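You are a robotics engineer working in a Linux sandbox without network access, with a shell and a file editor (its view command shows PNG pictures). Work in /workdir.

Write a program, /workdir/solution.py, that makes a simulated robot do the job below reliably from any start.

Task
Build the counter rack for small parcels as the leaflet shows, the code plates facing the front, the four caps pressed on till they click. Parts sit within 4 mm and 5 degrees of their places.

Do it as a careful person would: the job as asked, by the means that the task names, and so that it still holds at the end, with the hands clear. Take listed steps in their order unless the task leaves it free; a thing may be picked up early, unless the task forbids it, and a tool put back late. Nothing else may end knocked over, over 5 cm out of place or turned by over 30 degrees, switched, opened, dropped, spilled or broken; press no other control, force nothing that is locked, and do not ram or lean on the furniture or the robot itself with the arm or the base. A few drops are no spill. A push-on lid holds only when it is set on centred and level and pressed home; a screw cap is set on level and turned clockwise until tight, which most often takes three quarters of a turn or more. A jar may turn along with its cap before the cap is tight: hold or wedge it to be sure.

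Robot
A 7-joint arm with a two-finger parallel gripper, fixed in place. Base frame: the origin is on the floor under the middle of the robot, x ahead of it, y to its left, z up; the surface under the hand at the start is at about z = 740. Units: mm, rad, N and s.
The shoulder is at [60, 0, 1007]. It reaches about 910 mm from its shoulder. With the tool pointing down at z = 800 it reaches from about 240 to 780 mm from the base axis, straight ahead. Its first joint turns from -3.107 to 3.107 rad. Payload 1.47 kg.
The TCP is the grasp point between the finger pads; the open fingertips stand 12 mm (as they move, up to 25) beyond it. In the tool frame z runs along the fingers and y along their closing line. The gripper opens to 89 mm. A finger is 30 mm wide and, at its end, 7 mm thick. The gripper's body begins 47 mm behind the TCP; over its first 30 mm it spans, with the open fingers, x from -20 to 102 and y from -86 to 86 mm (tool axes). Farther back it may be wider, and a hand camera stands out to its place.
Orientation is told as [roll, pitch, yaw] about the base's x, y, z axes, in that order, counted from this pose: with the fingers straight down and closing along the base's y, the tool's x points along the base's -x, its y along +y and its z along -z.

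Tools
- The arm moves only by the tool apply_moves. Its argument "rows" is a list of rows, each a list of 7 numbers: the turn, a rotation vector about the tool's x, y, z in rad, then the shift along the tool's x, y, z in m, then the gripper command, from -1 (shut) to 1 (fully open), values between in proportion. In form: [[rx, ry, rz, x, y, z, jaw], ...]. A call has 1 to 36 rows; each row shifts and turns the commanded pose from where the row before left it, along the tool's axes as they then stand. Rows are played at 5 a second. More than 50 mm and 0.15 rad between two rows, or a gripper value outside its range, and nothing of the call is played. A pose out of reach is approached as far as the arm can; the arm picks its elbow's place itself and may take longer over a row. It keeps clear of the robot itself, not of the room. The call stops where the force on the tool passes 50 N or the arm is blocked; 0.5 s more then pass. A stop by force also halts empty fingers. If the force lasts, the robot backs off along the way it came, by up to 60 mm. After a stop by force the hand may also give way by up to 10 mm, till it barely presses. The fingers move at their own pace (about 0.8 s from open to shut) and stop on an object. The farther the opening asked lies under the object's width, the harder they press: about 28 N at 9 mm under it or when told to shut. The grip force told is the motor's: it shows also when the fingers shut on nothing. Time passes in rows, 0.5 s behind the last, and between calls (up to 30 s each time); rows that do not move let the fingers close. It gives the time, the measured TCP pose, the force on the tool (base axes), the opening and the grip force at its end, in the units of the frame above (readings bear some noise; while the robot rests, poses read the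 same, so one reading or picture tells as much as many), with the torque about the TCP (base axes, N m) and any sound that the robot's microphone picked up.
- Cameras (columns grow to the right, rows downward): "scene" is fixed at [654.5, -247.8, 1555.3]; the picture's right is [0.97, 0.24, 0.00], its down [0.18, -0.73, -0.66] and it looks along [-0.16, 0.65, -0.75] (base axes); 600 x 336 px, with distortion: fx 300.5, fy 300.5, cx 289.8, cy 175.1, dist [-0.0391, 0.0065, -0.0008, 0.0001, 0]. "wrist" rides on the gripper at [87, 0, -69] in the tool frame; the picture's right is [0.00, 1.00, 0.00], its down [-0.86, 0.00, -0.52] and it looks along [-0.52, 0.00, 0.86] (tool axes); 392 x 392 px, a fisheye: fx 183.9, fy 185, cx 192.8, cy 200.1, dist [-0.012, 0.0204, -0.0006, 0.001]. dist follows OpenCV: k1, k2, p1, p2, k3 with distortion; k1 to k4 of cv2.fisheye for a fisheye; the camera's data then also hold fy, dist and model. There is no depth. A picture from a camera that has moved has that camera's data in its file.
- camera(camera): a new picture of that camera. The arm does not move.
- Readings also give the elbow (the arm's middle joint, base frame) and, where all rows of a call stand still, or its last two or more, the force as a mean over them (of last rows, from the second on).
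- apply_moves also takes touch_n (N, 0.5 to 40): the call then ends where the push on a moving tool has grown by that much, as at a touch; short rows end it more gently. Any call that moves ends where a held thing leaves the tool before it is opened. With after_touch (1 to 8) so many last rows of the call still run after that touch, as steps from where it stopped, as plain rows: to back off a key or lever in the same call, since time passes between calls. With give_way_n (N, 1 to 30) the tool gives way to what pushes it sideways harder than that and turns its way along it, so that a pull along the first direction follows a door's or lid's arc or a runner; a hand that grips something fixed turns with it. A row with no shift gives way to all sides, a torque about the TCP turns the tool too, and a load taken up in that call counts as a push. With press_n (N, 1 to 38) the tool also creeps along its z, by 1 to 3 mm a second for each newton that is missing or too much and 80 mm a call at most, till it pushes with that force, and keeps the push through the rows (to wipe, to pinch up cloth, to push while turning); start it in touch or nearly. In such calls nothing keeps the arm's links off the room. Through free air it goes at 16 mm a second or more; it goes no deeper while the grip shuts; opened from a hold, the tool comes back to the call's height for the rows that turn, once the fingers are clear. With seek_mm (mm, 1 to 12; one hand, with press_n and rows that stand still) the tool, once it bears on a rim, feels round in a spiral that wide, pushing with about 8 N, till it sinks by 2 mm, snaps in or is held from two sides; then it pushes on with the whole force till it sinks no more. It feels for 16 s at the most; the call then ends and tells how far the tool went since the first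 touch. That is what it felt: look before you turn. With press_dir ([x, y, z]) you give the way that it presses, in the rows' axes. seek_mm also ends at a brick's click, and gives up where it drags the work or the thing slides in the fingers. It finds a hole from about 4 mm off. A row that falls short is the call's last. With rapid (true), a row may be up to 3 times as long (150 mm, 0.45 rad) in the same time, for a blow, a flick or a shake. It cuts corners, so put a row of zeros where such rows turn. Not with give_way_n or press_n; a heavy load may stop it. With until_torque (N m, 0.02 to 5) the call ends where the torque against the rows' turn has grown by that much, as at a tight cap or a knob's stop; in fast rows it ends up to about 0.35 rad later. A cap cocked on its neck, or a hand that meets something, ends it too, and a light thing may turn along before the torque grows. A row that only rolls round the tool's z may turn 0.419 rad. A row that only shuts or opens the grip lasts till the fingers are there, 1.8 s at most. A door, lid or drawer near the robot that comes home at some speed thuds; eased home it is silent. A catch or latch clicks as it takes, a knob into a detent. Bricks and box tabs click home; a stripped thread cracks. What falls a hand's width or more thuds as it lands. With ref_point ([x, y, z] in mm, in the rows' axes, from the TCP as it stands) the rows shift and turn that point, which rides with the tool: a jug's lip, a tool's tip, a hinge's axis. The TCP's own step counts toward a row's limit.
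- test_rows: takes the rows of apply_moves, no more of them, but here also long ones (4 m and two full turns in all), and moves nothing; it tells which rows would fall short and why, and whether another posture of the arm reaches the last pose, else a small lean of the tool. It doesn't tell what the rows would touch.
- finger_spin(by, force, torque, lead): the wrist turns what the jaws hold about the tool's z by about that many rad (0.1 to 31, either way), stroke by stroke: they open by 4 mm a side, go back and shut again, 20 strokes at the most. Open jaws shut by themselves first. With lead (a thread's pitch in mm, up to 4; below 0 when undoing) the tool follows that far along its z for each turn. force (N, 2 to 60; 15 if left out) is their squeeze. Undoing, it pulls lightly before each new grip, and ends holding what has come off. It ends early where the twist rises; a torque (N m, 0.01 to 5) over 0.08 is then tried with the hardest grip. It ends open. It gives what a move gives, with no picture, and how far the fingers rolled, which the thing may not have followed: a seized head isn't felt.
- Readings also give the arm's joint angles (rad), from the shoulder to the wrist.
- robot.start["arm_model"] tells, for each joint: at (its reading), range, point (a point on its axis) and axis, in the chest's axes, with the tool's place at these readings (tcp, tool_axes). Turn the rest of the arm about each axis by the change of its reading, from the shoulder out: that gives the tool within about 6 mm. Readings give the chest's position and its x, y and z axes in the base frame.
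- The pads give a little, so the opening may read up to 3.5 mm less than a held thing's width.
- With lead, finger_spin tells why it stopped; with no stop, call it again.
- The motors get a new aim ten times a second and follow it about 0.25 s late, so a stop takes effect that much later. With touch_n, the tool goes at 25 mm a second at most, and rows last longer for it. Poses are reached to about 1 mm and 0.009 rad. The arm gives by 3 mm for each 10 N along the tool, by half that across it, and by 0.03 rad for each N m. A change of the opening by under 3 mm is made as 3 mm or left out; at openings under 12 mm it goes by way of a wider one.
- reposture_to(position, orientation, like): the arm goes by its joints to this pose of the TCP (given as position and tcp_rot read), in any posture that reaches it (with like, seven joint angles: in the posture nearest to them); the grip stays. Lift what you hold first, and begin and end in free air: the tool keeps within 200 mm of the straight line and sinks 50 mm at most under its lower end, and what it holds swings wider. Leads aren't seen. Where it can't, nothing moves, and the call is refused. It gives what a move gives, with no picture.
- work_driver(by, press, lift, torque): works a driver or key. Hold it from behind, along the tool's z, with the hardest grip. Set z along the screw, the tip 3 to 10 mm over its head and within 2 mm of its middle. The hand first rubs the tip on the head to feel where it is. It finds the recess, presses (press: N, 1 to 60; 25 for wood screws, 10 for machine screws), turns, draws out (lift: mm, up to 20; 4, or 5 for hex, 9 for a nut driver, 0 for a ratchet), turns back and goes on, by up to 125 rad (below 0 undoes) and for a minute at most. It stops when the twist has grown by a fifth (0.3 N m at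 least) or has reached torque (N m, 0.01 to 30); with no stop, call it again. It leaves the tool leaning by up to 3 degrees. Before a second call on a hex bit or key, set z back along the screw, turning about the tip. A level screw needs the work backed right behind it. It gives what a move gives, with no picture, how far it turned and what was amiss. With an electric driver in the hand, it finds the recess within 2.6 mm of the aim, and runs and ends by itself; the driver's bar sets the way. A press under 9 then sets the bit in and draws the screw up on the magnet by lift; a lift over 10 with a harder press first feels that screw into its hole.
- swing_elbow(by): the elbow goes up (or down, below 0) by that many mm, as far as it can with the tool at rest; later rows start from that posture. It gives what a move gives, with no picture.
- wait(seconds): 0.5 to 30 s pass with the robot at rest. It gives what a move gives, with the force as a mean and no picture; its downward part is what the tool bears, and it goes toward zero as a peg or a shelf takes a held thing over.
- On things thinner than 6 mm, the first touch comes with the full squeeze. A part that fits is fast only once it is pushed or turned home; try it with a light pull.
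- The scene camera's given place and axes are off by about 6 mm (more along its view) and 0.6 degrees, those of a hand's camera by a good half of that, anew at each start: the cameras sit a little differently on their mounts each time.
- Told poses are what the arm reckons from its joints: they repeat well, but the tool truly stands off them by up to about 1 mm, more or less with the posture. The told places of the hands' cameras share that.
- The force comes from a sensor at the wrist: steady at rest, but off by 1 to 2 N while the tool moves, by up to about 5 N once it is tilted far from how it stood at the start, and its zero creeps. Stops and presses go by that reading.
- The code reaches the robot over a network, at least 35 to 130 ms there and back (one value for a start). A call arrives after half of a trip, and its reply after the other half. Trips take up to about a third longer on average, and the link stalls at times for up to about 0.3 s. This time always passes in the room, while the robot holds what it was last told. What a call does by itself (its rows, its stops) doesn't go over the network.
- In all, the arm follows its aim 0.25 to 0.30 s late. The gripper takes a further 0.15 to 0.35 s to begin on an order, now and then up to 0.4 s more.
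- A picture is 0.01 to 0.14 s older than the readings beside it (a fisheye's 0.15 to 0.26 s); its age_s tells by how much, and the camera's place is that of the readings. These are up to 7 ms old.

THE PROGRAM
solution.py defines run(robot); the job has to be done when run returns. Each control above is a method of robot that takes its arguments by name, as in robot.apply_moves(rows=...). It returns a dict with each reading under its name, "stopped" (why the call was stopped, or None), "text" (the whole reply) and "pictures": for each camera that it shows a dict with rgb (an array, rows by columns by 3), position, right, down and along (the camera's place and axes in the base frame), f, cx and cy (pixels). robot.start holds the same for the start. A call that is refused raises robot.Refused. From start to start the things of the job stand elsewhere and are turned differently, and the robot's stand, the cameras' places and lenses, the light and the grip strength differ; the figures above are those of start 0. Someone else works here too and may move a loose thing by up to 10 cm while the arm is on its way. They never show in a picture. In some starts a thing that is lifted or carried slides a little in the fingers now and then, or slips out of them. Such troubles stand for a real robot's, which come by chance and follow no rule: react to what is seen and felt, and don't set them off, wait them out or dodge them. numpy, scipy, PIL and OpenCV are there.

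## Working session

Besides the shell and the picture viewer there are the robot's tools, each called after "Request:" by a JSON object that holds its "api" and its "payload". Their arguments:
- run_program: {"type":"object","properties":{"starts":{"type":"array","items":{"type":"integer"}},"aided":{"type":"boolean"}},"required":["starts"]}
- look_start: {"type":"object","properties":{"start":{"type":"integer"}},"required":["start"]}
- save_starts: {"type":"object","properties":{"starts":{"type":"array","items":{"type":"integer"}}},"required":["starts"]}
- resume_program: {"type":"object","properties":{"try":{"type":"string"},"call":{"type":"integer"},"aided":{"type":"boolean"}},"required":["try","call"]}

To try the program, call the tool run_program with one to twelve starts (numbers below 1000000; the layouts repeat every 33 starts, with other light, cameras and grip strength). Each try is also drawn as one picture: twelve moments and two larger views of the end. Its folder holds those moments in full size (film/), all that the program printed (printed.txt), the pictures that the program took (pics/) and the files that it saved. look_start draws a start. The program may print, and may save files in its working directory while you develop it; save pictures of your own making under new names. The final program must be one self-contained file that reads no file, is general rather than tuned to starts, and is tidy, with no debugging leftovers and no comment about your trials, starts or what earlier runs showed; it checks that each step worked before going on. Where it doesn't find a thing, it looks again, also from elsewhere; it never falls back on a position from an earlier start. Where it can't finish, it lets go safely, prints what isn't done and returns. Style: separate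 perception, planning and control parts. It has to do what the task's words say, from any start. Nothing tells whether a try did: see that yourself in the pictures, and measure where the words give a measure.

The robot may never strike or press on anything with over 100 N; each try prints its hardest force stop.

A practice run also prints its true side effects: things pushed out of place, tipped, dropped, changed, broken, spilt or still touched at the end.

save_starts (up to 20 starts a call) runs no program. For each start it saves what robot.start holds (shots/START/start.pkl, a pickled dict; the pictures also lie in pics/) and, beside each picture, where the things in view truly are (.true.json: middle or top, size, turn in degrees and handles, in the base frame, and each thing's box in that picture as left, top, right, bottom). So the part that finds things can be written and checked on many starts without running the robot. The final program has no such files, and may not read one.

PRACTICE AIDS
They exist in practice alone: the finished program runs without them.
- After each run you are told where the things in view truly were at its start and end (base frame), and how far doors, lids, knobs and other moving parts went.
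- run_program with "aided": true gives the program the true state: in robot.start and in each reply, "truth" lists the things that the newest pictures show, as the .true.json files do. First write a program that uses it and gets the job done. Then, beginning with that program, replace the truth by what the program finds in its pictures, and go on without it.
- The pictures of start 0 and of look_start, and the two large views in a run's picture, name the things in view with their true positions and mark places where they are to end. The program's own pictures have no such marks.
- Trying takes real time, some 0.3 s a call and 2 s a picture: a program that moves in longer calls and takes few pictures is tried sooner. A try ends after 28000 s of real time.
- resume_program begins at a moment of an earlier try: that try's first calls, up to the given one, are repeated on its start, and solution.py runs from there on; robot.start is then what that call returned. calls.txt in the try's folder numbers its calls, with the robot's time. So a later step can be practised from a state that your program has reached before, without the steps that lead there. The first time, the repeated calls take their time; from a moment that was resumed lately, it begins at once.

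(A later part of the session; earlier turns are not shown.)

```bash
cd /workdir && cat src/42_* src/45_* src/55_*
```

```text
# ======================================================================================
# Perception: the search for a part that may lie anyhow
# ======================================================================================

FACES_UP = [turn(vector * QUARTER) for vector in (0 * X, 2 * X, *SIDES)]


def levelled(rotation):
    """The nearest rotation with one face straight up."""
    axis = np.abs(rotation[2]).argmax()
    up = rotation[:, axis] * np.sign(rotation[2, axis])
    return turn(unit(np.cross(up, Z)) * np.arccos(min(up[2], 1))) @ rotation


def tone(colours):
    return np.log(np.asarray(colours, np.float32) + 12)


def likeness(seen, meant):
    """How well a tone passes for another under other light; strong colours vary the most."""
    miss = seen - meant
    brighter = miss.mean(-1)
    square = miss.var(-1) + (0.15 * (np.abs(brighter) - 0.45).clip(0)) ** 2
    return (1 + square / (0.02 + 0.25 * meant.std(-1)) ** 2) ** -1.5


class Trace:
    """Where a view shows a part's colour that the known bodies do not account for (+1), or another colour (-1)."""

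    def __init__(self, view, kind, bodies, table):
        self.view, self.eye = view, view.camera[:3, 3]
        size = view.image.shape[1::-1]
        self.pixels = np.stack(np.meshgrid(*(np.arange(0.5, length, 2) for length in size)), -1)
        rays = view.rays(self.pixels)
        depth, colour, owner = (a.reshape(*rays.shape[:2], *a.shape[1:])
                                for a in view.render([*bodies, view.hand], self.eye + rays.reshape(-1, 3)))
        beyond = (owner < 0) & (map_at(table, self.eye + rays * depth[..., None]) == 0)
        blind = cv2.dilate((beyond | (owner == len(bodies)) | ~view.shows(self.pixels)).astype(np.uint8), np.ones((7, 7)))

        seen, meant = tone(cv2.GaussianBlur(view.image, (0, 0), 0.7)), tone(colour)
        excess, cast = view.sample(self.pixels, seen) - meant, np.zeros((len(bodies) + 2, 3), np.float32)
        for index in np.unique(owner):
            pixels = (owner == index) & (blind == 0)
            cast[index] = np.median(excess[pixels], axis=0) if pixels.sum() > 600 else cast[-1]
        behind = cv2.resize(meant + cast[owner], size, interpolation=cv2.INTER_NEAREST)
        other = np.max([likeness(seen, np.roll(behind, step, (0, 1))) for step in itertools.product((-2, 0, 2), repeat=2)], 0)
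        own, *trim = (likeness(seen, tone(0.85 * np.array(c)) + cast[-1]) for c in dict.fromkeys(c for _, c in kind.shape.blocks))
        other = other.clip(0.1)
        own = np.max([own, *np.minimum(trim, other)], 0) if trim else own

        trust = np.array([0.4 if body.kind is LEAFLET else 1.0 for body in bodies] + [0, 1])[owner] * (1 - blind)
        trace = (own - other) / (own + other)
        self.layers = np.dstack([np.minimum(trace, trace * cv2.resize(trust, size)) * cv2.resize(1 - blind, size),
                                 cv2.resize(depth, size)]).astype(np.float32)

    def at(self, points):
        """The trace at points in space; nought where they are hidden."""
        trace, depth = np.moveaxis(self.view.sample(self.view.project(points), self.layers), -1, 0)
        return trace * (np.linalg.norm(points - self.eye, axis=-1) < depth + 5)

    def weight(self, points):
        return self.view.shows(self.view.project(points)) / ((points - self.eye) ** 2).sum(-1)

    def spots(self, random, around, radius):
        """Points near a place, along the lines of sight of the stronger traces."""
        trace, depth = self.view.sample(self.pixels, self.layers).reshape(-1, 2).T
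        rays, reach = self.view.rays(self.pixels.reshape(-1, 2)[trace > 0.15]), depth[trace > 0.15, None] - np.geomspace(2, 220, 30)
        spots = (self.eye + rays[:, None] * reach[..., None]).reshape(-1, 3)
        return random.permutation(spots[np.linalg.norm((spots - around)[:, :2], axis=1) < radius])[:10000]


class Hunt:
    """Finds how a part lies: first by the traces that it covers in several views, then by its edges."""

    SEEDS, CLIMBERS, STEPS, ROUNDS, FINALISTS = 4000, 60, 50, 16, 6

    def __init__(self, views, kind, bodies, table):
        self.views, self.kind, self.shape, self.bodies = views, kind, kind.shape, bodies
        self.relief = Relief(bodies, 4)
        self.traces = [Trace(view, kind, bodies, table) for view in views]
        self.levers = 1.5 * np.sqrt((self.shape.core ** 2).mean(0) @ (1 - np.eye(3)))
        self.random = np.random.default_rng(0)

    def blend(self, values, points):
        """The mean of one value for each view, the views that are near the points counting most."""
        weights = np.array([trace.weight(points) for trace in self.traces])
        return (np.array(values) * weights).sum(0) / (weights.sum(0) + 2e-6)

    def scores(self, middles, rotations):
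        """How much trace the part covers in each pose, less a toll for sinking into the table or floating."""
        points = middles[..., None, :] + self.shape.core @ np.swapaxes(rotations, -1, -2)
        faces, covered = unit(1 / (self.shape.high - self.shape.low)), []
        for trace in self.traces:
            sight = unit(middles - trace.eye)[..., None, :] @ rotations
            covered.append(trace.at(points).mean(-1) * (np.abs(sight[..., 0, :]) @ faces + 0.5) / 1.5)
        sunk = (TABLE_Z - points[..., 2].min(-1)).clip(0)
        afloat = (self.relief.heights(points).min(-1) - 6).clip(0)
        return self.blend(covered, middles) - 0.03 * sunk - 0.004 * afloat

    def seeds(self, spots):
        """Poses of all sorts that each cover a strong trace."""
        random, count = self.random, self.SEEDS
        odds = self.blend([trace.at(spots) for trace in self.traces], spots).clip(0.01) ** 2
        leans = random.normal(size=(count, 3)) * random.choice([0, 0.3], (count, 1))
        rotations = turn(np.outer(random.uniform(-np.pi, np.pi, count), Z)) @ turn(leans) @ random.choice(FACES_UP, count)
        inner = rotations @ random.choice(self.shape.core, count)[..., None]
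        return random.choice(spots, count, p=odds / odds.sum()) - inner[..., 0], rotations

    def distinct(self, middles, rotations, apart, count):
        """The best of the poses, such that no two take up nearly the same room."""
        stretch = (rotations * (self.shape.high - self.shape.low) / 2) @ rotations.swapaxes(1, 2)
        marks, order, kept = np.c_[middles, stretch.reshape(-1, 9)], np.argsort(-self.scores(middles, rotations)), []
        while len(order) and len(kept) < count:
            kept.append(order[0])
            order = order[np.linalg.norm(marks[order] - marks[order[0]], axis=1) > apart]
        return middles[kept], rotations[kept]

    def climb(self, middles, rotations):
        """Betters each pose by random steps that grow ever smaller."""
        rows = np.arange(len(middles))
        for spread in np.geomspace(10, 0.6, self.ROUNDS):
            steps = self.random.normal(size=(len(rows), self.STEPS, 6)) * spread
            steps *= self.random.random(steps.shape) < 0.45
            steps[:, 0] = 0
            moved = middles[:, None] + (rotations[:, None] @ steps[..., :3, None])[..., 0]
            turned = rotations[:, None] @ turn((steps[..., 3:] / self.levers).reshape(-1, 3)).reshape(len(rows), -1, 3, 3)
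            best = self.scores(moved, turned).argmax(1)
            middles, rotations = moved[rows, best], turned[rows, best]
        return middles, rotations

    def judge(self, middle, rotation, spread):
        """The merit of a pose and the part in it, once it is fitted to the edges."""
        part = Body(self.kind, pose(middle, rotation) @ pose(-self.shape.middle))
        views = nearest_views(self.views, part, 4)
        freedom = Freedom([part], np.r_[1, 1, 1, 1 / self.levers] * spread, pose(self.shape.middle))
        sweep(views, self.bodies, freedom)
        share = fit(views, self.bodies, [freedom], windows=(4.0, 2.5, 1.5))[0]
        return share + self.scores(part.middle, part.pose[:3, :3]), part

    def parts(self, around, radius, likely):
        """The (merit, part) found within a radius of a point or in some likely poses, the best first."""
        starts = [(apply(at, self.shape.middle), at[:3, :3]) for at in likely]
        starts = [start for start in starts if np.linalg.norm((start[0] - around)[:2]) < radius and self.scores(*start) > -0.1]
        spots = np.concatenate([trace.spots(self.random, around, radius) for trace in self.traces])
        if len(spots):
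            climbed = self.climb(*self.distinct(*self.seeds(spots), self.shape.size / 6, self.CLIMBERS))
            for middle, rotation in zip(*self.distinct(*climbed, self.shape.size / 10, self.FINALISTS)):
                starts += [(middle, rotation), (middle, levelled(rotation))]
        return sorted((self.judge(*start, 2.0) for start in starts), key=lambda entry: -entry[0])

    def right_way_round(self, part):
        """The merit and the part, turned over or end for end if that suits the pictures better."""
        rotation, judged = part.pose[:3, :3], []
        for vector in (0 * X, X, Y, Z)[:2 if len(self.kind.symmetries) > 1 else 4]:
            merit, turned = self.judge(part.middle, rotation @ turn(vector * np.pi), 0.8)
            misses = [colour_miss(view, self.bodies, turned) for view in nearest_views(self.views, turned, 4)]
            judged.append((merit - np.mean(np.minimum(misses, 1)), merit, turned))
        return max(judged, key=lambda entry: entry[0])[1:]
# ======================================================================================
# Perception: where everything is
# ======================================================================================

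ON_TABLE = flat_pose(0, 0, TABLE_Z)
HALF_TURN = flat_pose(0, 0, 0, np.pi)
STANDING = (1.5, 1.5, 0.5, 0.001, 0.001, 0.008)
SETTLED = (0.3, 0.3, 0.3, 0.001, 0.001, 0.002)
SEATED = (1.0, 1.0, 0.7, 0.008, 0.008, 0.008)
IN_SLOT = (1.5, 1.5, 0.4, 0.015, 0.015, 0.015)
GRIPPED = (0.8, 0.3, 0.8, 0.003, 0.005, 0.003)
SLID = (0.8, 0.3, 1.2, 0.003, 0.025, 0.003)
GOOD_SHARE = 0.36


def play(body):
    """The spread and the pivot of a thing that was last seen from afar: it stays on what bears it."""
    if body.carrier:
        return IN_SLOT, np.eye(4)
    yaw = yaw_of(body.pose) if abs(body.pose[2, 0]) < 0.7 else yaw_of(body.pose @ flat_pose(0, 0, 0, QUARTER))
    pivot = inverse(body.pose) @ flat_pose(*body.middle, yaw)
    radius = np.linalg.norm(apply(inverse(pivot), body.shape.corners)[..., :2], axis=-1).max()
    if body.kind is PANEL:
        return (4.0, 4.0, 5.0, 0.06, 0.06, 0.025), pivot
    return (4.0, 4.0, 0.2, 0.001, 0.001, np.clip(5 / radius, 0.025, 0.3)), pivot


def nearest_views(views, body, count=2):
    """The views that show the body largest."""
    def size(view):
        points = apply(body.pose, body.shape.edge_points[::5])
        seen = view.shows(view.project(points)) & (view.render([view.hand], points)[2] < 0)
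        return seen.mean() / np.linalg.norm(body.middle - view.camera[:3, 3])
    return sorted(views, key=size, reverse=True)[:count]


def telling_share(view, scene, part, way):
    """The share of a held part's edges that the picture confirms, among those that a slide that way would move."""
    outline = Outline(view, part, scene)
    if not len(outline):
        return 0.0
    outline.match(1.5)
    motion = np.abs(outline.linearise()[1][:, :3] @ (way @ part.pose[:3, :3]))
    weight = outline.weight * np.minimum(motion / 0.5, 1) ** 2
    return (weight * outline.strength * np.exp(-(outline.offset / 0.9) ** 2)).sum() / (weight.sum() + 0.1)


def bite_of(part, grasp, down):
    """How far a held part can slide down before it leaves the fingertips."""
    tips = np.array([(x, 0, fingertip_reach(grasp.grip.width)) for x in (-15, 15)])
    return (tips @ down).max() - (apply(part.pose, part.shape.corners) @ down).min()


def refine_held(view, scene, part, grasp):
    """Fits the held part where it was, unless the picture clearly shows that it slid; returns how far it slid."""
    before, down = part.pose, unit(-view.tool[2, :3] * [1, 0, 1])
    slid = twist_between(np.eye(4), before @ grasp.tool)[:3] @ down
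    slides = np.arange(min(0.0, 1.5 - slid), min(bite_of(part, grasp, down), 48), 3.0)
    fits = []
    for slide, spread, handicap in [(0.0, GRIPPED, 0.0)] + [(slide, SLID, 0.17) for slide in slides]:
        part.pose = shifted(before, down * slide)
        refine([view], scene, [part], spread, grasp.pads)
        fits.append((telling_share(view, scene, part, down) - handicap, part.pose))
        if fits[0][0] > 0.5:
            break
    part.pose = max(fits, key=lambda entry: entry[0])[1]
    return ((part.pose - before) @ grasp.pads)[:3, 3] @ down


class Scene:
    """The bodies on the table, as far as the pictures have shown them."""

    def __init__(self):
        self.bodies, self.table, self.last_seen = [], None, {}

    def of(self, kind):
        return [body for body in self.bodies if body.kind is kind]

    def without(self, *bodies):
        return [body for body in self.bodies if body not in bodies]

    def load(self, carrier):
        return [body for body in self.bodies if body.carrier is carrier]

    def loose(self):
        """The parts that lie on their own."""
        return [body for body in self.load(None) if body.kind in KIT and not body.held]

    def move(self, body, at):
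        """Puts a body, with all that it carries, at a pose."""
        for part in self.load(body):
            part.pose = at @ inverse(body.pose) @ part.pose
        body.pose = at

    def track(self, views, body, spread=None):
        """Fits a body with its load near where it was; returns whether the pictures show it there."""
        before, (usual, pivot) = body.pose, play(body)
        confirmed = refine(views, self.bodies, [body] + self.load(body), spread or usual, pivot) >= GOOD_SHARE
        if not confirmed:
            self.move(body, before)
        return confirmed

    def judge(self, views, kind, at):
        """The share and the bodies of a thing, with what it comes with, fitted near that pose."""
        body = Body(kind, at)
        bodies = [body] + [Body(part, at @ place, carrier=body) for part, place in CONTENTS.get(kind, [])]
        views = nearest_views(views, body)
        if kind is PANEL:
            refine(views, self.bodies, bodies, *play(body))
        return refine(views, self.bodies, bodies, *play(body)), bodies

    def find(self, top, kind, wanted=1):
        """Adds up to so many things of a kind from the map; returns how many it found."""
        rest = shifted(ON_TABLE, Z * 10) if kind is PANEL else ON_TABLE
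        turns = {BASE: (0, np.pi), FRONT_BEAM: (0, np.pi), REAR_BEAM: (0, np.pi), STAND: (0, np.pi / 2)}.get(kind, (0,))
        judged, found = [], []
        for score, start in top.candidates(kind, rest, 2 * wanted + 1, self.bodies):
            for angle in turns:
                share, bodies = self.judge(top.views, kind, start @ flat_pose(0, 0, 0, angle))
                judged.append((share + score, share, bodies))
            if wanted == 1 and max(entry[1] for entry in judged) > 0.6:
                break
        for _, share, bodies in sorted(judged, key=lambda entry: -entry[0]):
            if share >= GOOD_SHARE and len(found) < wanted and all(gap(bodies[0].pose, at)[0] > 20 for at in found):
                found.append(bodies[0].pose)
                self.bodies += bodies
        return len(found)

    def find_again(self, top, body):
        """Finds a known holder with its load, where it was or where it has been moved; returns whether it did."""
        before = body.pose
        starts = [min((at @ flat_pose(0, 0, 0, k * np.pi / 2) for k in range(4)), key=lambda at: gap(at, before)[1])
                  for _, at in top.candidates(body.kind, ON_TABLE, 3, self.without(body, *self.load(body)))]
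        for start in [before] + starts:
            self.move(body, start)
            if self.track(nearest_views(top.views, body), body):
                return True
        self.move(body, before)
        return False

    def find_holders(self, top):
        """Finds the base, the leaflet, the tray and the stand; returns the kinds that were not seen."""
        return [kind for kind in HOLDERS
                if not (self.find_again(top, self.of(kind)[0]) if self.of(kind) else self.find(top, kind))]

    def missing(self):
        """One entry for each part of the kit whose place is not known."""
        return [kind for kind, count in KIT.items() for _ in range(count - len(self.of(kind)))]

    def find_parts(self, top):
        """Finds the parts that stand on the table as they came."""
        for kind in dict.fromkeys(self.missing()):
            self.find(top, kind, self.missing().count(kind))

    def lose(self, part, place=None):
        """Forgets a part but for the place near which to look for it."""
        self.bodies.remove(part)
        self.last_seen[part.kind] = part.middle if place is None else place

    def confirm_loose(self, top):
        """Forgets the loose parts that are no longer where they were, and adds the panel's trestle once it is bare."""
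        for part in self.loose():
            before = part.pose
            if not self.track(nearest_views(top.views, part), part):
                self.lose(part)
            elif gap(before, part.pose)[0] < 2:
                part.pose = before
        if not self.of(TRESTLE):
            self.find(top, TRESTLE)

    def read_plates(self, view, tray):
        """Adds the plates in the tray's pockets, each with the colour and the facing that the picture shows."""
        plates = []
        for x, y in TRAY_POCKETS:
            options = [Body(kind, tray.pose @ flat_pose(x, y, TRAY_DECK, yaw), carrier=tray)
                       for kind in (GREEN_PLATE, PURPLE_PLATE) for yaw in (0, np.pi)]
            plates.append(min(options, key=lambda plate: colour_miss(view, self.bodies, plate)))
        if plates[0].kind is not plates[1].kind:
            self.bodies += plates
        return plates[0].kind is not plates[1].kind

# ======================================================================================
# Planning: the leaflet's steps
# ======================================================================================


class Place:
    """Where a part can sit: a seat in a holder's frame, or on the bare table if there is no holder.

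    `entry` is how far above its seat the part first meets what guides it; `supports` are places whose parts carry it.
    """

    def __init__(self, kind, holder, seat, entry=0.0, supports=()):
        self.kind, self.holder, self.seat, self.entry, self.supports = kind, holder, seat, entry, supports
        self.part, self.symmetry = None, np.eye(4)

    @property
    def target(self):
        """The seat in the base frame, carried along with its supports as they truly stand."""
        seat = self.holder.pose @ self.seat if self.holder else self.seat
        if not self.supports:
            return seat
        ought, stand = [], []
        for support in self.supports:
            low, high = support.kind.shape.low, support.kind.shape.high
            anchors = [(x, y, high[2]) for x in (low[0], high[0]) for y in (low[1], high[1])]
            ought += list(apply(self.holder.pose @ support.seat, anchors))
            stand += list(apply(support.part.pose @ inverse(support.symmetry), anchors))
        ought, stand = np.array(ought), np.array(stand)
        a, b = ((points - points.mean(0)) @ [1, 1j, 0] for points in (ought, stand))
        return flat_pose(*stand.mean(0), np.angle(np.vdot(a, b))) @ shifted(seat, -ought.mean(0))


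    def nearest_symmetry(self, part):
        return min(self.kind.symmetries, key=lambda symmetry: gap(self.target @ symmetry, part.pose)[1])

    def holds(self, part):
        """Whether the part sits here."""
        distance, angle = gap(self.target @ self.nearest_symmetry(part), part.pose)
        return distance < 4.5 and angle < 0.07


def leaflet_steps(base):
    """The places of the rack's parts in the order of the leaflet."""
    def step(kind, position, entry, supports=(), yaw=0.0):
        return Place(kind, base, flat_pose(*position, yaw), entry, supports)

    beam_z = DECK + COLLAR_TOP
    shelf_z, top_z = beam_z + LEDGE_TOP, DECK + POST_LENGTH
    lower = [step(GREEN_PLATE, (0, BASE_POCKET_Y, DECK), 10)]
    lower += [step(DIVIDER, (x, 0, DECK), SLOT_TOP - DECK) for x in LOWER_SLOTS]
    posts = {(i, j): step(POST, (i * POST_X, j * POST_Y, DECK), SOCKET_TOP - DECK) for i, j in CORNERS}
    front_posts, rear_posts = ([posts[i, j] for i in (-1, 1)] for j in (-1, 1))
    front = step(FRONT_BEAM, (0, -POST_Y, beam_z), top_z - beam_z, front_posts)
    rear = step(REAR_BEAM, (0, POST_Y, beam_z), top_z - beam_z, rear_posts, np.pi)
    panel = step(PANEL, (0, 0, shelf_z), BEAM_HEIGHT - LEDGE_TOP, [front, rear])
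    upper = [step(PURPLE_PLATE, (0, BEAM_POCKET_Y - POST_Y, beam_z + POCKET_FLOOR), POCKET_TOP - POCKET_FLOOR, [front])]
    upper += [step(DIVIDER, (x, 0, shelf_z + PANEL_DECK), PANEL_HEIGHT - PANEL_DECK, [panel]) for x in UPPER_SLOTS]
    back = step(WIRE_BACK, (0, POST_Y, beam_z + BEAM_HEIGHT), top_z - beam_z - BEAM_HEIGHT, rear_posts)
    caps = [step(CAP, (i * POST_X, j * POST_Y, top_z - CAP_DEPTH), CAP_DEPTH, [posts[i, j]]) for i, j in CORNERS]
    return [*lower, *posts.values(), rear, front, panel, *upper, back, *caps]
```

```bash
cd /workdir && cat src/60_* src/65_* src/70_*
```

```text
# ======================================================================================
# Planning: grasps and routes
# ======================================================================================


class Relief:
    """The height of the highest thing over each spot, with everything widened by a margin."""

    CELL = 2.0

    def __init__(self, bodies, margin, floor=TABLE_Z):
        self.top = np.full((MAP_SIZE[::-1] / self.CELL).astype(int), floor, np.float32)
        blocks = [corners for body in bodies if not body.held for corners in apply(body.pose, body.shape.corners)]
        for corners in sorted(blocks, key=lambda corners: corners[:, 2].max()):
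            cells = np.rint((corners[:, :2] - MAP_CORNER) / self.CELL).astype(np.int32)
            cv2.fillConvexPoly(self.top, cv2.convexHull(cells), max(floor, corners[:, 2].max()))
        size = 2 * int(margin / self.CELL) + 1
        self.top = cv2.dilate(self.top, cv2.getStructuringElement(cv2.MORPH_ELLIPSE, (size, size)))

    def heights(self, points):
        """How far each point is over the relief."""
        return points[..., 2] - map_at(self.top, points)

    def clearance(self, tools, points=np.zeros((1, 3))):
        """The least height over the relief of points that ride on each of the tool poses."""
        tools = np.reshape(tools, (-1, 4, 4)).astype(np.float32)
        return float(self.heights((tools[:, :3, :3] @ points.T.astype(np.float32) + tools[:, :3, 3:]).swapaxes(1, 2)).min())

    def lifted(self, tool, points, room):
        """The tool pose raised, if need be, until the points have that much room under them."""
        return shifted(tool, Z * max(0.0, room - self.clearance(tool, points)))


class Grasp:
    """One way to hold a part: a grip, taken so deep, from one side, with the hand tilted along the pads."""

    PAD = np.stack(np.meshgrid(np.linspace(-15, 15, 31), [0], np.arange(0.0, -70, -1)), -1).reshape(-1, 3)

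    def __init__(self, grip, depth, flip, tilt):
        self.grip, self.depth, self.tilt = grip, depth, tilt
        slant, frame = turn(Y * tilt) @ FINGERS_DOWN, grip.at @ flat_pose(0, 0, 0, flip)
        tip = 15 * abs(np.sin(tilt)) - depth
        pad = self.PAD @ slant.T + Z * tip
        bite = pad[pad[:, 2] <= 0].mean(0)
        self.pads = frame @ pose(Z * bite[2], slant)
        self.tool = frame @ pose((-bite[0], 0, tip), slant) @ pose(-Z * fingertip_reach(grip.width))
        self.opening = self.release = self.place = self.symmetry = None

    def between_pads(self, held):
        """A part's pose in the tool frame, centred and squared up as the flat pads leave it."""
        meant = inverse(self.tool) @ self.pads
        return nudged(meant, twist_between(meant, held @ self.pads) * [1, 0, 1, 0, 1, 0]) @ inverse(self.pads)

    def fouls(self, shape):
        """Whether the hand, behind its fingers, would meet the part."""
        skin = hand_shape(30).skin
        points = apply(self.tool, skin[skin[:, 2] < -35])
        return ((points > shape.low - 6) & (points < shape.high + 6)).all(1).any()

    def withdrawn(self, at, room):
        """The tool drawn back along its fingers from a part at that pose, till they are clear of its top."""
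        return at @ self.tool @ pose(-Z * (self.depth + room) / np.cos(self.tilt))

    def widest_opening(self, at, relief):
        """How far the fingers can open round a part at that pose and still come and go; None: not at all."""
        way = [between(at @ self.tool, self.withdrawn(at, 25), share) for share in (0, 0.25, 0.5, 1)]
        openings = (round(self.grip.width + room) for room in (22, 15, 9))
        return next((opening for opening in openings if relief.clearance(way, hand_shape(opening).skin) > 0.5), None)


@functools.cache
def grasps_at(grip, shape):
    grasps = (Grasp(grip, depth, flip, tilt) for depth in grip.depths for flip in (0, np.pi)
              for tilt in np.radians(range(-60, 61, 10)))
    return [grasp for grasp in grasps if not grasp.fouls(shape)]


class Transfer:
    """The cheapest chain of grasps that takes a part to a goal, by way of places to rest it if need be.

    Each grasp has a cost at each pose of the part; reach and room are tested only where a chain counts on them.
    """

    STEEPEST, PER_MOVE, MOST_MOVES = np.radians(66), 3.0, 5

    def __init__(self, planner, part, grips, goal, rests, bodies):
        self.planner, self.part = planner, part
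        others = [body for body in bodies if body is not part]
        self.tight, self.wide = Relief(others, 2), Relief(others, 8)
        self.grasps = [grasp for grip in grips for grasp in grasps_at(grip, part.shape)]
        self.stops = [(None, None)] + [(place, symmetry) for place in (goal, *rests) for symmetry in part.kind.symmetries]
        self.poses = np.array([part.pose] + [place.target @ symmetry for place, symmetry in self.stops[1:]])
        self.goals = np.array([place is goal for place, _ in self.stops])
        self.own = np.array([abs(g.tilt) + (g.grip.depths[0] - g.depth) / 10 + (g.grip not in part.kind.grips)
                             + np.linalg.norm(g.grip.at[:2, 3]) / 30 for g in self.grasps]) + self.PER_MOVE
        tools = self.poses[:, None] @ np.array([grasp.tool for grasp in self.grasps])
        slant = np.arccos(np.clip(-tools[..., 2, 2], -1, 1))
        self.costs = np.where(slant < self.STEEPEST, slant + 4 * (slant - 0.8).clip(0), np.inf)
        for failed in planner.failures:
            self.costs[0] += [2.0 * (np.dot(gap(failed, tool), (1 / 15, 3)) < 1) for tool in tools[0]]
        self.reach_tested, self.openings = set(), {}

    def chain(self):
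        """The cost and the (stop, grasp, next stop) of each move of the cheapest chain, as far as is known."""
        left, choices = np.where(self.goals, 0.0, np.inf), []
        for _ in range(self.MOST_MOVES):
            onward = self.costs[1:] + left[1:, None]
            total = self.costs + self.own + onward.min(0)
            choices.append((total.argmin(1), 1 + onward.argmin(0)))
            left = np.where(self.goals, 0.0, total.min(1))
        stop, moves = 0, []
        for grasps, stops in reversed(choices):
            if np.isfinite(left[0]) and not self.goals[stop]:
                moves.append((stop, grasps[stop], stops[grasps[stop]]))
                stop = moves[-1][2]
        return left[0], moves

    def test_reach(self, stop):
        at, usable = self.poses[stop], np.flatnonzero(np.isfinite(self.costs[stop]))
        lifted = shifted(at, Z * self.planner.rise(self.part.shape, at, self.wide))
        self.costs[stop, usable] += self.planner.strain([[at @ g.tool, lifted @ g.tool, g.withdrawn(at, Planner.HOVER)]
                                                         for g in (self.grasps[i] for i in usable)]).max(1)
        self.reach_tested.add(stop)

    def test_room(self, stop, index):
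        grasp = self.grasps[index]
        opening = grasp.widest_opening(self.poses[stop], self.tight)
        self.costs[stop, index] += (22 + grasp.grip.width - opening) / 20 if opening else np.inf
        self.openings[stop, index] = opening

    def solve(self):
        """The chain's cost and its first grasp, with the place that it leads to; no grasp if there is no chain."""
        while True:
            cost, moves = self.chain()
            uses = [(stop, index) for first, index, second in moves for stop in (first, second)]
            unreached = [stop for stop, _ in uses if stop not in self.reach_tested]
            untested = [use for use in uses if use not in self.openings]
            if unreached:
                self.test_reach(unreached[0])
            elif untested:
                self.test_room(*untested[0])
            elif not moves:
                return np.inf, None
            else:
                grasp = copy.copy(self.grasps[moves[0][1]])
                grasp.opening, grasp.release = (self.openings[use] for use in uses[:2])
                grasp.place, grasp.symmetry = self.stops[moves[0][2]]
                return cost, grasp


class Planner:
    """Chooses grasps and routes that are within reach and keep clear of the scene."""

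    HOVER = 45.0

    def __init__(self, kinematics):
        self.kinematics, self.failures = kinematics, []

    def strain(self, tools):
        """A cost for each pose that grows towards the arm's limits, and is infinite beyond them."""
        tools = np.asarray(tools)
        joints, _, spare = self.kinematics.solve(tools.reshape(-1, 4, 4))
        roll = np.abs(joints[:, 6])
        cost = (30 - spare).clip(0) / 20 + 0.1 * roll + 3 * (roll - 2.2).clip(0)
        return np.where((spare > 4) & (roll < 2.75), cost, np.inf).reshape(tools.shape[:-2])

    @staticmethod
    def rise(shape, at, relief):
        """How far over that pose a shape is clear of everything."""
        return max(14.0, 6 - relief.clearance(at, shape.skin))

    def grasp(self, part, grips, goal, bodies, rests=()):
        return Transfer(self, part, grips, goal, rests, bodies).solve()

    def redirect(self, grasp, rests, bodies):
        """Makes a grasp lead to the handiest of the places; returns whether it can reach any."""
        relief, stops = Relief(bodies, 2), [(place, symmetry) for place in rests for symmetry in place.kind.symmetries]
        for place, symmetry in sorted(stops, key=lambda stop: round((stop[0].target @ stop[1] @ grasp.tool)[2, 2], 1)):
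            at = place.target @ symmetry
            opening = grasp.widest_opening(at, relief)
            if opening and np.isfinite(self.strain([at @ grasp.tool, grasp.withdrawn(at, self.HOVER)])).all():
                grasp.place, grasp.symmetry, grasp.release = place, symmetry, opening
                return True
        return False

    def state(self, tool):
        """Bearing, radius and height about the shoulder; the hand's yaw from that bearing, its pitch and roll."""
        bearing = self.kinematics.bearing(tool)
        yaw, pitch, roll = Rotation.from_matrix(tool[:3, :3] @ FINGERS_DOWN).as_euler("ZYX")
        radius = np.linalg.norm((tool[:3, 3] - self.kinematics.shoulder)[:2])
        return np.array([bearing, radius, tool[2, 3], (yaw - bearing) % (2 * np.pi), pitch, roll])

    def tools(self, states):
        bearing, radius, height, yaw, pitch, roll = np.atleast_2d(states).T
        tools = np.tile(np.eye(4), (len(bearing), 1, 1))
        tools[:, :3, :3] = Rotation.from_euler("ZYX", np.c_[yaw + bearing, pitch, roll]).as_matrix() @ FINGERS_DOWN
        tools[:, :3, 3] = np.c_[radius * np.cos(bearing), radius * np.sin(bearing), height]
        tools[:, :2, 3] += self.kinematics.shoulder[:2]
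        return tools

    @staticmethod
    def length(a, b):
        """The way between two states in mm, a turn counting as the way made in the same time."""
        step = b - a
        shift = np.linalg.norm([step[0] * max(a[1], b[1]), step[1], step[2]])
        return max(shift, 300 * np.linalg.norm([step[0] + step[3], step[4], step[5]]))

    def leg(self, a, b, step):
        return self.tools(np.linspace(a, b, int(self.length(a, b) / step) + 2))

    def passable(self, a, b, relief, points, room):
        """Whether a leg is in reach and clear; a plumb leg is as clear as its lower end."""
        plumb = np.allclose(np.delete(a, 2), np.delete(b, 2))
        if not plumb and relief.clearance(self.leg(a, b, 16), points) < room:
            return False
        joints, links, spare = self.kinematics.solve(self.leg(a, b, 60))
        forearm = np.linspace(links[:, 3], links[:, 4], 6).reshape(-1, 3)
        return spare.min() > 2 and np.abs(joints[:, 6]).max() < 2.95 and relief.clearance(np.eye(4), forearm) > 60

    def route(self, start, goal, bodies, points):
        """Legs of tool poses from start to goal for a hand made of these points, or None."""
        ends = self.state(start), self.state(goal)
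        vias = [[np.r_[end[0], end[1] - inward, height, end[3:]] for inward in (0, 50, 110, 180, 260)
                 for height in [end[2], end[2] + 15] + [h for h in range(860, 1160, 35) if h > end[2] + 20]
                 if inward == 0 or end[1] - inward > 300] for end in ends]
        pairs = sorted(itertools.product(*(range(len(v)) for v in vias)), key=lambda pair: sum(
            self.length(a, b) for a, b in itertools.pairwise([ends[0], vias[0][pair[0]], vias[1][pair[1]], ends[1]])))
        for margin in (24, 12, 4):
            relief = Relief(bodies, margin, TABLE_Z + 2.2 * margin)
            room = 0.6 * margin

            @functools.cache
            def usable(side, index):
                via = vias[side][index]
                return (relief.clearance(self.tools(via), points) >= room
                        and self.passable(ends[side], via, relief, points, room))

            for i, j in pairs:
                if usable(0, i) and usable(1, j) and self.passable(vias[0][i], vias[1][j], relief, points, room):
                    corners = [ends[0], vias[0][i], vias[1][j], ends[1]]
                    return [list(self.leg(a, b, 16 + margin)[1:]) for a, b in itertools.pairwise(corners)
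                            if self.length(a, b) > 0.1]
        return None



# ======================================================================================
# Planning: room on the table
# ======================================================================================


class Layout:
    """Decides whether the base and the loose parts can stay where they are, and where else they can go."""

    FARTHEST_POST, NEAREST_POST = 706.0, 280.0

    def __init__(self, planner, scene):
        self.planner, self.scene = planner, scene

    def radii(self, points):
        return np.linalg.norm(points[..., :2] - self.planner.kinematics.shoulder[:2], axis=-1)

    def room(self, bodies):
        """A function that tells how far points are from the bodies and from the table's edge."""
        step = int(TopMap.CELL / Relief.CELL)
        free = (Relief(bodies, 0).top[::step, ::step] <= TABLE_Z) & (self.scene.table > 0)
        distance = cv2.distanceTransform(free.astype(np.uint8), cv2.DIST_L2, 5) * TopMap.CELL
        return functools.partial(map_at, distance)

    def base_place(self, base):
        """The nearest pose for the base with all its posts in easy reach, and the parts that lie in its way."""
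        posts = np.array([(i * POST_X, j * POST_Y, 0) for i, j in CORNERS])

        def in_reach(at, margin):
            radii = self.radii(apply(at, posts))
            return radii.max() < self.FARTHEST_POST - margin and radii.min() > self.NEAREST_POST + margin

        if in_reach(base.pose, 0):
            return base.pose, []
        loose, foot = self.scene.loose(), base.shape.skin[base.shape.skin[:, 2] == 0]
        room = self.room(self.scene.without(base, *self.scene.load(base), *loose))
        spare = min(10, room(apply(base.pose, foot)).min())
        options = []
        for shift in itertools.product(range(-140, 141, 7), range(-140, 141, 7), [0]):
            at = shifted(base.pose, shift)
            if in_reach(at, 10) and room(apply(at, foot)).min() >= spare:
                local = [apply(inverse(at), apply(part.pose, part.shape.skin))[:, :2] for part in loose]
                blocking = [part for part, points in zip(loose, local)
                            if (np.abs(points) < base.shape.high[:2] + 8).all(1).any()]
                options.append((np.linalg.norm(shift) + 60 * len(blocking), at, blocking))
        return min(options, key=lambda option: option[0])[1:] if options else (base.pose, [])

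    def turns(self, steps, base, at):
        """For each loose part, its seat and the bodies that will stand about when its turn comes."""
        bodies, turns = self.scene.without(base) + [Body(BASE, at)], {}
        spare = [body for body in bodies if body.carrier is not base]
        for step in steps:
            part = next((body for body in spare if body.kind is step.kind), None)
            if step.part is None and part is not None:
                if part.carrier is None:
                    turns[part] = Place(step.kind, None, at @ step.seat), bodies
                spare.remove(part)
                bodies = [body for body in bodies if body is not part] + [Body(step.kind, at @ step.seat)]
        return turns

    def awkward(self, part, seat, later):
        return self.planner.grasp(part, part.kind.grips, seat, later)[1] is None

    def table_places(self, part, bodies, count=14):
        """Roomy places on the table in easy reach, for each way in which the part can lie."""
        room = self.room([body for body in bodies if body is not part])
        spots = np.stack(np.meshgrid(*(np.arange(low, low + size, 20) for low, size in zip(MAP_CORNER, MAP_SIZE)), [0]), -1)
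        spots = spots.reshape(-1, 3)
        spots = spots[(room(spots) > 25) & (self.radii(spots) > 300) & (self.radii(spots) < 700)]
        remote = np.linalg.norm((spots - part.middle)[:, :2], axis=1) / 20 + np.abs(self.radii(spots) - 480) / 10
        places = []
        for lie in part.kind.lies:
            options, chosen = [], []
            for rotation in turn(np.outer(np.arange(12) * np.pi / 6, Z)) @ lie:
                points = (part.shape.skin - part.shape.middle) @ rotation.T
                spare = room(spots[:, None] + points[::3]).min(1)
                options += [(cost, pose(spot + Z * (TABLE_Z - points[:, 2].min()), rotation))
                            for cost, spot in zip((remote - np.minimum(spare, 60))[spare > 14], spots[spare > 14])]
            for _, at in sorted(options, key=lambda option: option[0]):
                if len(chosen) < count and all(np.dot(gap(at, other), (1 / 70, 1.5)) > 1 for other in chosen):
                    chosen.append(at)
            places += [Place(part.kind, None, at @ pose(-part.shape.middle)) for at in chosen]
        return places

    def holder_places(self, part):
        """The free slots, pockets and sockets that take the part; a divider can also stand on either end."""
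        tray, stand, depth = self.scene.of(TRAY)[0], self.scene.of(STAND)[0], TRAY_TOP - TRAY_DECK
        places = []
        if part.kind is DIVIDER:
            stances = [np.eye(4)] + [pose((0, 23 * side, 50), turn(X * QUARTER * side)) for side in (-1, 1)]
            places = [Place(DIVIDER, tray, seat @ stance, depth) for _, seat in CONTENTS[TRAY] for stance in stances]
        elif part.kind is POST:
            places = [Place(POST, stand, seat, STAND_TOP - STAND_DECK) for _, seat in CONTENTS[STAND]]
        elif part.kind in (GREEN_PLATE, PURPLE_PLATE):
            places = [Place(part.kind, tray, flat_pose(x, y, TRAY_DECK, yaw), depth)
                      for x, y in TRAY_POCKETS for yaw in (0, np.pi)]
        relief = Relief([body for body in self.scene.without(part) if body.kind in KIT], 4)
        return [place for place in places if relief.clearance(place.target, part.shape.skin) > 0]

    def rests(self, part):
        return self.holder_places(part) + self.table_places(part, self.scene.bodies)

    def free_place(self, part, seat, later):
        """A place on the table that the part can be taken to now, and to its seat from later; None: there is none."""
        others = [body for body in later if body is not part]
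        for place in self.table_places(part, others + self.scene.bodies, 20):
            if (lean_of(place.seat) < 0.1 and not self.awkward(Body(part.kind, place.seat), seat, others)
                    and self.planner.grasp(part, part.kind.grips + part.kind.handles, place, self.scene.bodies)[1]):
                return place
        return None

# ======================================================================================
# Control: the arm and the hand
# ======================================================================================


class Arm:
    """Moves the tool through poses and takes pictures, all in the frame of the wrist camera."""

    def __init__(self, robot):
        self.robot = robot
        self.reading = robot.start
        self.mount = np.zeros(6)
        self.offsets = []
        self.heard = ""
        self.jaw = self.opening
        self.view_of(robot.start["pictures"]["wrist"])
        self.aim = self.tool

    @property
    def offset(self):
        """From the arm's own reckoning to the one that goes with its pictures."""
        return np.median(self.offsets[-9:], axis=0)

    @property
    def tool(self):
        rotation = Rotation.from_euler("xyz", self.reading["tcp_rot"]).as_matrix() @ FINGERS_DOWN
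        return pose(self.reading["position"] + self.offset, rotation)

    @property
    def opening(self):
        return self.reading["grip_width"]

    @property
    def force(self):
        return np.array(self.reading.get("mean force", self.reading["force"]))

    def view_of(self, picture):
        view = View(picture, self.opening, self.mount)
        self.offsets.append(view.tool[:3, 3] - self.reading["position"])
        return view

    def look(self):
        before = self.offset
        view = self.view_of(self.robot.camera(camera="wrist")["pictures"]["wrist"])
        self.aim = shifted(self.aim, self.offset - before)
        return view

    def note(self, reply):
        self.reading = reply
        self.heard += " " + str(reply.get("heard", ""))
        return reply["stopped"]

    def raise_elbow(self):
        """Brings the elbow back up once it has swung far to one side."""
        if abs(self.reading["joint angles"][2]) > 1.0:
            self.note(self.robot.swing_elbow(by=200))
            self.aim = self.tool

    def follow(self, tools, step=45.0, rest=1, **options):
        """Goes through the poses, at most `step` mm a row; returns why it stopped, or None."""
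        path = [self.aim]
        for tool in tools:
            start = path[-1]
            distance, angle = gap(start, tool)
            count = int(np.ceil(max(distance / step, angle / 0.14, 1e-6)))
            path += [between(start, tool, (k + 1) / count) for k in range(count)]
        path += [path[-1]] * rest
        for first in range(0, len(path) - 1, 36):
            leg = path[first:first + 37]
            twists = [twist_between(a, b) for a, b in zip(leg, leg[1:])]
            jaw = float(np.clip(2 * self.jaw / MAX_OPENING - 1, -1, 1))
            rows = [[*twist[3:].tolist(), *(twist[:3] / 1000).tolist(), jaw] for twist in twists]
            stopped = self.note(self.robot.apply_moves(rows=rows, **options))
            if stopped or "out of reach" in self.reading["text"]:
                self.aim = self.tool
                return stopped or "out of reach"
            self.aim = between(leg[-1], self.tool, 0.4 if np.linalg.norm(self.force) < 2 else 0)
        return None

    def set_jaw(self, opening):
        self.jaw = opening
        self.follow([], rest=5)
```

```bash
cd /workdir && cat dev/dbg.py dev/lg.sh dev/show.py dev/res.py dev/common.py dev/mk.sh
```

```text
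# ---- development hooks ----
import pickle as _pickle, traceback as _tb, time as _time
_pr=print
def print(*a):
    _LOG.append('PRINT '+' '.join(map(str,a)))
np.set_printoptions(precision=1,suppress=True,linewidth=200)
_LOG=[];_FITS=[];_G={}
def _p(*a):
    _LOG.append(f"[{len(_G['rec'].log)-1:3d} {_G['job'].arm.reading.get('clock',0):5.0f}] "+' '.join(str(x) for x in a))
class _Rec:
    def __init__(s,robot): s._r=robot;s.start=robot.start;s.Refused=robot.Refused;s.log=[('start',{},robot.start)]
    def __getattr__(s,name):
        f=getattr(s._r,name)
        def call(**kw):
            r=f(**kw);s.log.append((name,kw,r));return r
        return call
def _tw(t): return '('+' '.join(f'{v:.1f}' for v in t[:3])+' | '+' '.join(f'{v:.1f}' for v in np.degrees(t[3:]))+')'
_fit=fit
def fit(views,scene,freedoms,*a,**k):
    r=_fit(views,scene,freedoms,*a,**k)
    if _G.get('verbose'):
        _FITS.append(([(v.index,round(v.opening)) for v in views],[(b.kind.name,b.pose,b.held) for b in list(dict.fromkeys([b for f in freedoms for b in f.bodies]+list(scene)))],sum(len(f.bodies) for f in freedoms),views[0].mount.copy()))
        _p(f'  fit#{len(_FITS)-1}',*[f"{f.bodies[0].kind.name}{'*'*f.bodies[0].held} {s:.2f} {_tw(f.twist)};" for f,s in zip(freedoms,r)])
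    return r
_vi=View.__init__
def _vinit(s,picture,opening,mount):
    _vi(s,picture,opening,mount);s.index=len(_G['rec'].log)-1;s.opening=opening
View.__init__=_vinit
_follow=Arm.follow
def _fol(s,tools,**k):
    r=_follow(s,tools,**k)
    if _G.get('verbose') and (r or 'touch_n' in k):
        _p('  follow',k,'stop:',str(r)[11:17]+str(r)[19:40] if r else None,'left',_tw(twist_between(tools[-1],s.tool)) if len(tools) else '','F',s.force,'w',s.opening,s.reading.get('heard',''))
    return r
Arm.follow=_fol
def _wrap(cls,name,after):
    f=getattr(cls,name)
    def g(s,*a,**k):
        r=f(s,*a,**k);after(s,r,*a,**k);return r
    setattr(cls,name,g)
def _aft_survey(s,r):
    _G['verbose']=True
    if s.overviews==1:_p('mount',_tw(s.arm.mount),'offset',s.arm.offset)
    _p('SURVEY',*[f"{b.kind.name[:7]} {b.middle[0]:.0f},{b.middle[1]:.0f},{b.middle[2]:.0f} {np.degrees(yaw_of(b.pose)):.0f}/{np.degrees(lean_of(b.pose)):.0f};" for b in s.scene.bodies if b.carrier is None or 'plate' in b.kind.name])
_wrap(Job,'survey',_aft_survey)
def _pl(p): return 'step' if p in _G['job'].steps else (p.holder.kind.name if p.holder else 'table')+str(np.round(p.target[:3,3]))+' up'+str(np.round(p.target[2,:3],1))
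def _aft_approach(s,r,part,goal):
    g=s.grasp;t=part.pose@g.tool
    _p('GRASP',part.kind.name,'at',g.grip.at[:3,3],'out',g.grip.at[:3,2],'w',g.grip.width,'tilt',round(np.degrees(g.tilt)),'slant',round(np.degrees(np.arccos(-t[2,2]))),'depth',round(g.depth,1),'open',g.opening,'->',_pl(g.place))
_wrap(Job,'approach',_aft_approach)
_wrap(Job,'take',lambda s,r,*a,**k:_p('TOOK',s.held.kind.name,'w',s.arm.opening,'F',s.arm.force,'q',np.array(s.arm.reading['joint angles'])[[2,6]]))
_wrap(Job,'lower',lambda s,r,step,goal:_p('LOWER',step.kind.name,r,'height %.1f'%(s.arm.tool[2,3]-goal[2,3]),'q',np.array(s.arm.reading['joint angles'])[[2,6]],s.arm.heard.strip()))
_STATES={};_HUNTS=[]
def _state(s):
    B=s.scene.bodies;ix=lambda b:None if b is None else B.index(b)
    return dict(bodies=[(b.kind.name,b.pose,ix(b.carrier)) for b in B],steps=[(ix(t.part),t.symmetry) for t in s.steps],mount=s.arm.mount.copy(),offsets=s.arm.offsets[-9:],table=np.packbits(s.scene.table),shape=s.scene.table.shape,last={k.name:v for k,v in s.scene.last_seen.items()},strays=[ix(b) for b in s.strays if b in B],surveyed=s.surveyed)
def _aft_adv(s,r,step):
    if step.part:_p('SEATED',step.kind.name,_tw(twist_between(s.base.pose@step.seat,step.part.pose@inverse(step.symmetry))))
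    _STATES[len(_G['rec'].log)-1]=_state(s)
_wrap(Job,'advance',_aft_adv)
_wrap(Job,'back_off',lambda s,r:s.parts_found and not s.held and _STATES.__setitem__(len(_G['rec'].log)-1,_state(s)))
_wrap(Job,'set_aside',lambda s,r,part,*a:_p('SET ASIDE',part.kind.name,part.middle))
_wrap(Job,'press',lambda s,r,*a:_p('PRESSED',s.arm.heard))
_wrap(Arm,'raise_elbow',lambda s,r:_G['rec'].log[-1][0]=='swing_elbow' and _p('ELBOW',np.array(s.reading['joint angles'])[2]))
def _hb(e): return f"{e[0]:.2f} {e[1].middle.round()} up{e[1].pose[2,:3]}"
def _aft_parts(h,r,around,radius,likely):
    _HUNTS.append(dict(views=[(v.index,round(v.opening)) for v in h.views],kind=h.kind.name,bodies=[(b.kind.name,b.pose,b.held) for b in h.bodies],mount=h.views[0].mount.copy(),table=np.packbits(_G['job'].scene.table),around=around,radius=radius,likely=likely,found=[(m,b.pose) for m,b in r]))
    _p(f'  hunt#{len(_HUNTS)-1}',h.kind.name,'r',round(radius),'; '.join(_hb(e) for e in r[:3]))
_wrap(Hunt,'parts',_aft_parts)
_wrap(Hunt,'right_way_round',lambda h,r,p:(_HUNTS[-1].update(final=r[1].pose),_p('  EXAMINED',_hb(r))))
_rh=refine_held
def refine_held(view,scene,part,grasp):
    v=_G.get('verbose');_G['verbose']=False;b=part.pose
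    r=_rh(view,scene,part,grasp);_G['verbose']=v
    _FITS.append(([(view.index,round(view.opening))],[(b.kind.name,b.pose,b.held) for b in list(dict.fromkeys([part]+list(scene)))],1,view.mount.copy()))
    _p(f'  fit#{len(_FITS)-1} held',part.kind.name,'SLID' if abs(r)>3 else 'slid','%.1f'%r,'tell %.2f'%telling_share(view,scene,part,unit(-view.tool[2,:3]*[1,0,1])),_tw(twist_between(b@grasp.pads,part.pose@grasp.pads)))
    if abs(r)>3:_G.setdefault('troubles',[]).append(f'slid {part.kind.name} {r:.0f}')
    return r
_sv=Job.survey
def _surv(s):
    _G['verbose']=False
    try:_sv(s)
    finally:_G['verbose']=True
Job.survey=_surv
_ti=Trouble.__init__
def _tinit(s,*a):
    _ti(s,*a);_p('TROUBLE',*a);_G.setdefault('troubles',[]).append(str(a[0])[4:44])
Trouble.__init__=_tinit
_ji=Job.__init__
def _jinit(s,robot):
    _G['job']=s;_ji(s,robot)
    if _G.get('resume'):
        S=_G['resume'];K={k.name:k for k in globals().copy().values() if isinstance(k,Kind)}
        B=s.scene.bodies=[Body(K[n],p) for n,p,_ in S['bodies']]
        for b,(_,_,c) in zip(B,S['bodies']):b.carrier=None if c is None else B[c]
        s.steps=leaflet_steps(s.base);s.scene.last_seen={K[k]:v for k,v in S['last'].items()};s.strays=[B[i] for i in S['strays']]
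        for t,(i,y) in zip(s.steps,S['steps']):t.part,t.symmetry=(None if i is None else B[i]),y
        s.arm.mount[:]=S['mount'];s.arm.offsets=list(S['offsets']);s.arm.aim=s.arm.tool
        s.scene.table=np.unpackbits(S['table'])[:np.prod(S['shape'])].reshape(S['shape'])
        s.parts_found=s.plates_read=True;s.surveyed=S['surveyed'];_G['verbose']=True
Job.__init__=_jinit
_run=run
def run(robot):
    _G['rec']=rec=_Rec(robot);t=_time.process_time()
    try: _run(rec)
    except Exception as e:
        _LOG.append(_tb.format_exc());_pr('EXC',repr(e)[:200])
    j=_G['job']
    _pr('seated',sum(bool(s.part) for s in j.steps),'calls',len(rec.log),'cpu',round(_time.process_time()-t),'troubles',_G.get('troubles',[])[:12])
    open('log.txt','w').write('\n'.join(_LOG)+'\n')
    _pickle.dump(rec.log,open('log.pkl','wb'));_pickle.dump(_FITS,open('fits.pkl','wb'));_pickle.dump(_STATES,open('states.pkl','wb'));_pickle.dump(_HUNTS,open('hunts.pkl','wb'))
#!/bin/bash
# usage: lg.sh RUN [from call] [to call]
awk -v a=${2:-0} -v b=${3:-99999} '{ if (substr($0,1,1)=="[") {c=substr($0,2,4)+0}; if (c>=a && c<=b) print }' /workdir/runs/$1*/log.txt | sed -E "s/follow \{'step': ([0-9.]+), 'touch_n': ([0-9.]+)\} stop:/T\2/; s/the force on the tool[^(]*//; s/-0\.0/0/g; s/ 0\.0/ 0/g; s/\(0\.0/(0/g; s/  +/ /g" | grep -v '^ *\(File\|\^\|~\|Traceback\)' | cut -c1-${W:-150}
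# usage: show.py RUN fit# [fit#...]   (overlay of the last view of each fit; 'p12' = plain picture of call 12)
exec(open('/workdir/dev/common.py').read())
KINDS={k.name:k for k in globals().copy().values() if isinstance(k,Kind)}
def load(run):
    d=glob.glob(f'/workdir/runs/{run}*')[0];return loadlog(d+'/log.pkl'),loadlog(d+'/fits.pkl')
def fitstate(L,F,i):
    vs,bs,n,m=F[i]
    V=[View(L[j][2]['pictures']['wrist'],o,m.copy()) for j,o in vs]
    return V,[Body(KINDS[k],p,h) for k,p,h in bs],n
if __name__=='__main__':
    L,F=load(sys.argv[1]);out=[];sc=int(os.environ.get('SC',2));crop=eval(os.environ.get('CROP','(0,20,392,330)'))
    for a in sys.argv[2:]:
        if a[0]=='p':
            im=list(L[int(a[1:])][2]['pictures'].values())[-1]['rgb'].astype(np.float32)*1.3
            out.append(cv2.resize(im,None,fx=sc,fy=sc,interpolation=cv2.INTER_CUBIC)[crop[1]*sc:crop[3]*sc,crop[0]*sc:crop[2]*sc]);continue
        V,B,n=fitstate(L,F,int(a));out.append(draw(V[-1],B,sc,crop,B[:n]))
    save(tile(out,int(os.environ.get('COLS',2))),'a.png')
# usage: res.py RUN CALL [extra files] -> solution.py that resumes from the saved state
import sys,glob,pickle,base64,zlib,subprocess
d=glob.glob(f'/workdir/runs/{sys.argv[1]}*')[0];S=pickle.load(open(d+'/states.pkl','rb'))
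if len(sys.argv)<3: print({k:sum(i is not None for i,_ in v['steps']) for k,v in S.items()});sys.exit()
open('/workdir/dev/_res.py','w').write(f"\nimport base64 as _b,zlib as _z\n_G['resume']=_pickle.loads(_z.decompress(_b.b64decode({base64.b64encode(zlib.compress(pickle.dumps(S[int(sys.argv[2])])))!r})))\n")
subprocess.run(['/workdir/dev/mk.sh','dev/dbg.py','dev/_res.py']+sys.argv[3:])
import sys,pickle,glob,json,os,time
sys.path.insert(0,'/workdir')
src=''.join(open(f).read() for f in sorted(glob.glob('/workdir/src/*.py')))
exec(compile(src,'/workdir/dev/_all.py','exec'));open('/workdir/dev/_all.py','w').write(src)
np.set_printoptions(precision=2,suppress=True,linewidth=170)
def loadlog(p): return pickle.load(open(p,'rb'))
def save(img,name,scale=1):
    img=np.clip(img,0,255).astype(np.uint8)
    if scale!=1: img=cv2.resize(img,None,fx=scale,fy=scale,interpolation=cv2.INTER_CUBIC)
    cv2.imwrite('/workdir/dev/'+name,img[...,::-1] if img.ndim==3 else img)
def tile(imgs,cols):
    h=max(i.shape[0] for i in imgs);w=max(i.shape[1] for i in imgs)
    rows=-(-len(imgs)//cols);out=np.zeros((rows*h,cols*w,3),np.float32)
    for k,i in enumerate(imgs):
        if i.ndim==2:i=np.repeat(i[...,None],3,2)
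        out[k//cols*h:k//cols*h+i.shape[0],k%cols*w:k%cols*w+i.shape[1]]=i
    return out
def survey_views(n):
    L=loadlog(f'/workdir/runs/009_start{n}/log.pkl');m=np.zeros(6)
    return [View(l[2]['pictures']['wrist'],89,m) for l in L if l[0]=='camera' and l[1]['camera']=='wrist'],L
SURV=(1,3,6,11,12,13,19,22,25,27,28,30)
def truth_of(L):
    T={}
    for l in L:
        for t in l[2].get('truth') or []:
            T[(t['name'],tuple(np.round(np.array(t['centre'])/3)))]=t
    return list(T.values())
def from_truth(T):
    B=[]
    for t in T:
        n=t['name'];c=t['centre'];y=np.radians(t['yaw']);z=t['foot_top_z'][0]
        sh={'rack base':BASE,'rack post':POST,'front beam':FRONT_BEAM,'rear beam':REAR_BEAM,'shelf panel':PANEL,'wire back':WIRE_BACK,'shelf divider':DIVIDER,'code plate':GREEN_PLATE,'post cap':CAP}.get(n)
        if sh is None: continue
        p=flat_pose(c[0],c[1],z,y);mid=(sh.shape.low+sh.shape.high)/2
        if n=='shelf panel':p[2,3]=c[2]-9.5
        p=p@pose((-mid[0],-mid[1],0))
        B.append(Body(sh,p))
    return B
def draw(view,bodies,sc=2,crop=None,show=None,gain=1.3):
    img=cv2.resize(np.clip(view.image*gain,0,255).astype(np.uint8),None,fx=sc,fy=sc,interpolation=cv2.INTER_CUBIC)
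    for b in (bodies if show is None else show):
        o=Outline(view,b,bodies)
        if not len(o):continue
        o.agreement();m,s,_=o.locate();good=o.strength*np.exp(-(o.offset/.9)**4)>.5
        for a,d,g in zip(m,s,good):
            p,q=(((a+k*d*.3+.5)*sc-.5)*16 for k in(-1,1))
            cv2.line(img,tuple(int(v) for v in p),tuple(int(v) for v in q),(0,255,255) if g else (255,0,255),1,cv2.LINE_AA,4)
    if crop: img=img[crop[1]*sc:crop[3]*sc,crop[0]*sc:crop[2]*sc]
    return img

def compare(b,B):
    """error of body b against the nearest true one of its kind: dx,dy,dz,dyaw(deg)"""
    k=GREEN_PLATE if b.kind is PURPLE_PLATE else b.kind
    T=[t for t in B if t.kind is k]
    if not T: return None
    t=min(T,key=lambda t:np.linalg.norm(t.middle-b.middle));n=len(b.kind.symmetries)
    d=(np.degrees(yaw_of(b.pose)-yaw_of(t.pose))+180/n)%(360/n)-180/n
    return np.r_[b.middle-t.middle,d]
#!/bin/bash
# usage: mk.sh [extra dev files]
cd /workdir; cat src/*.py "$@" > solution.py
```

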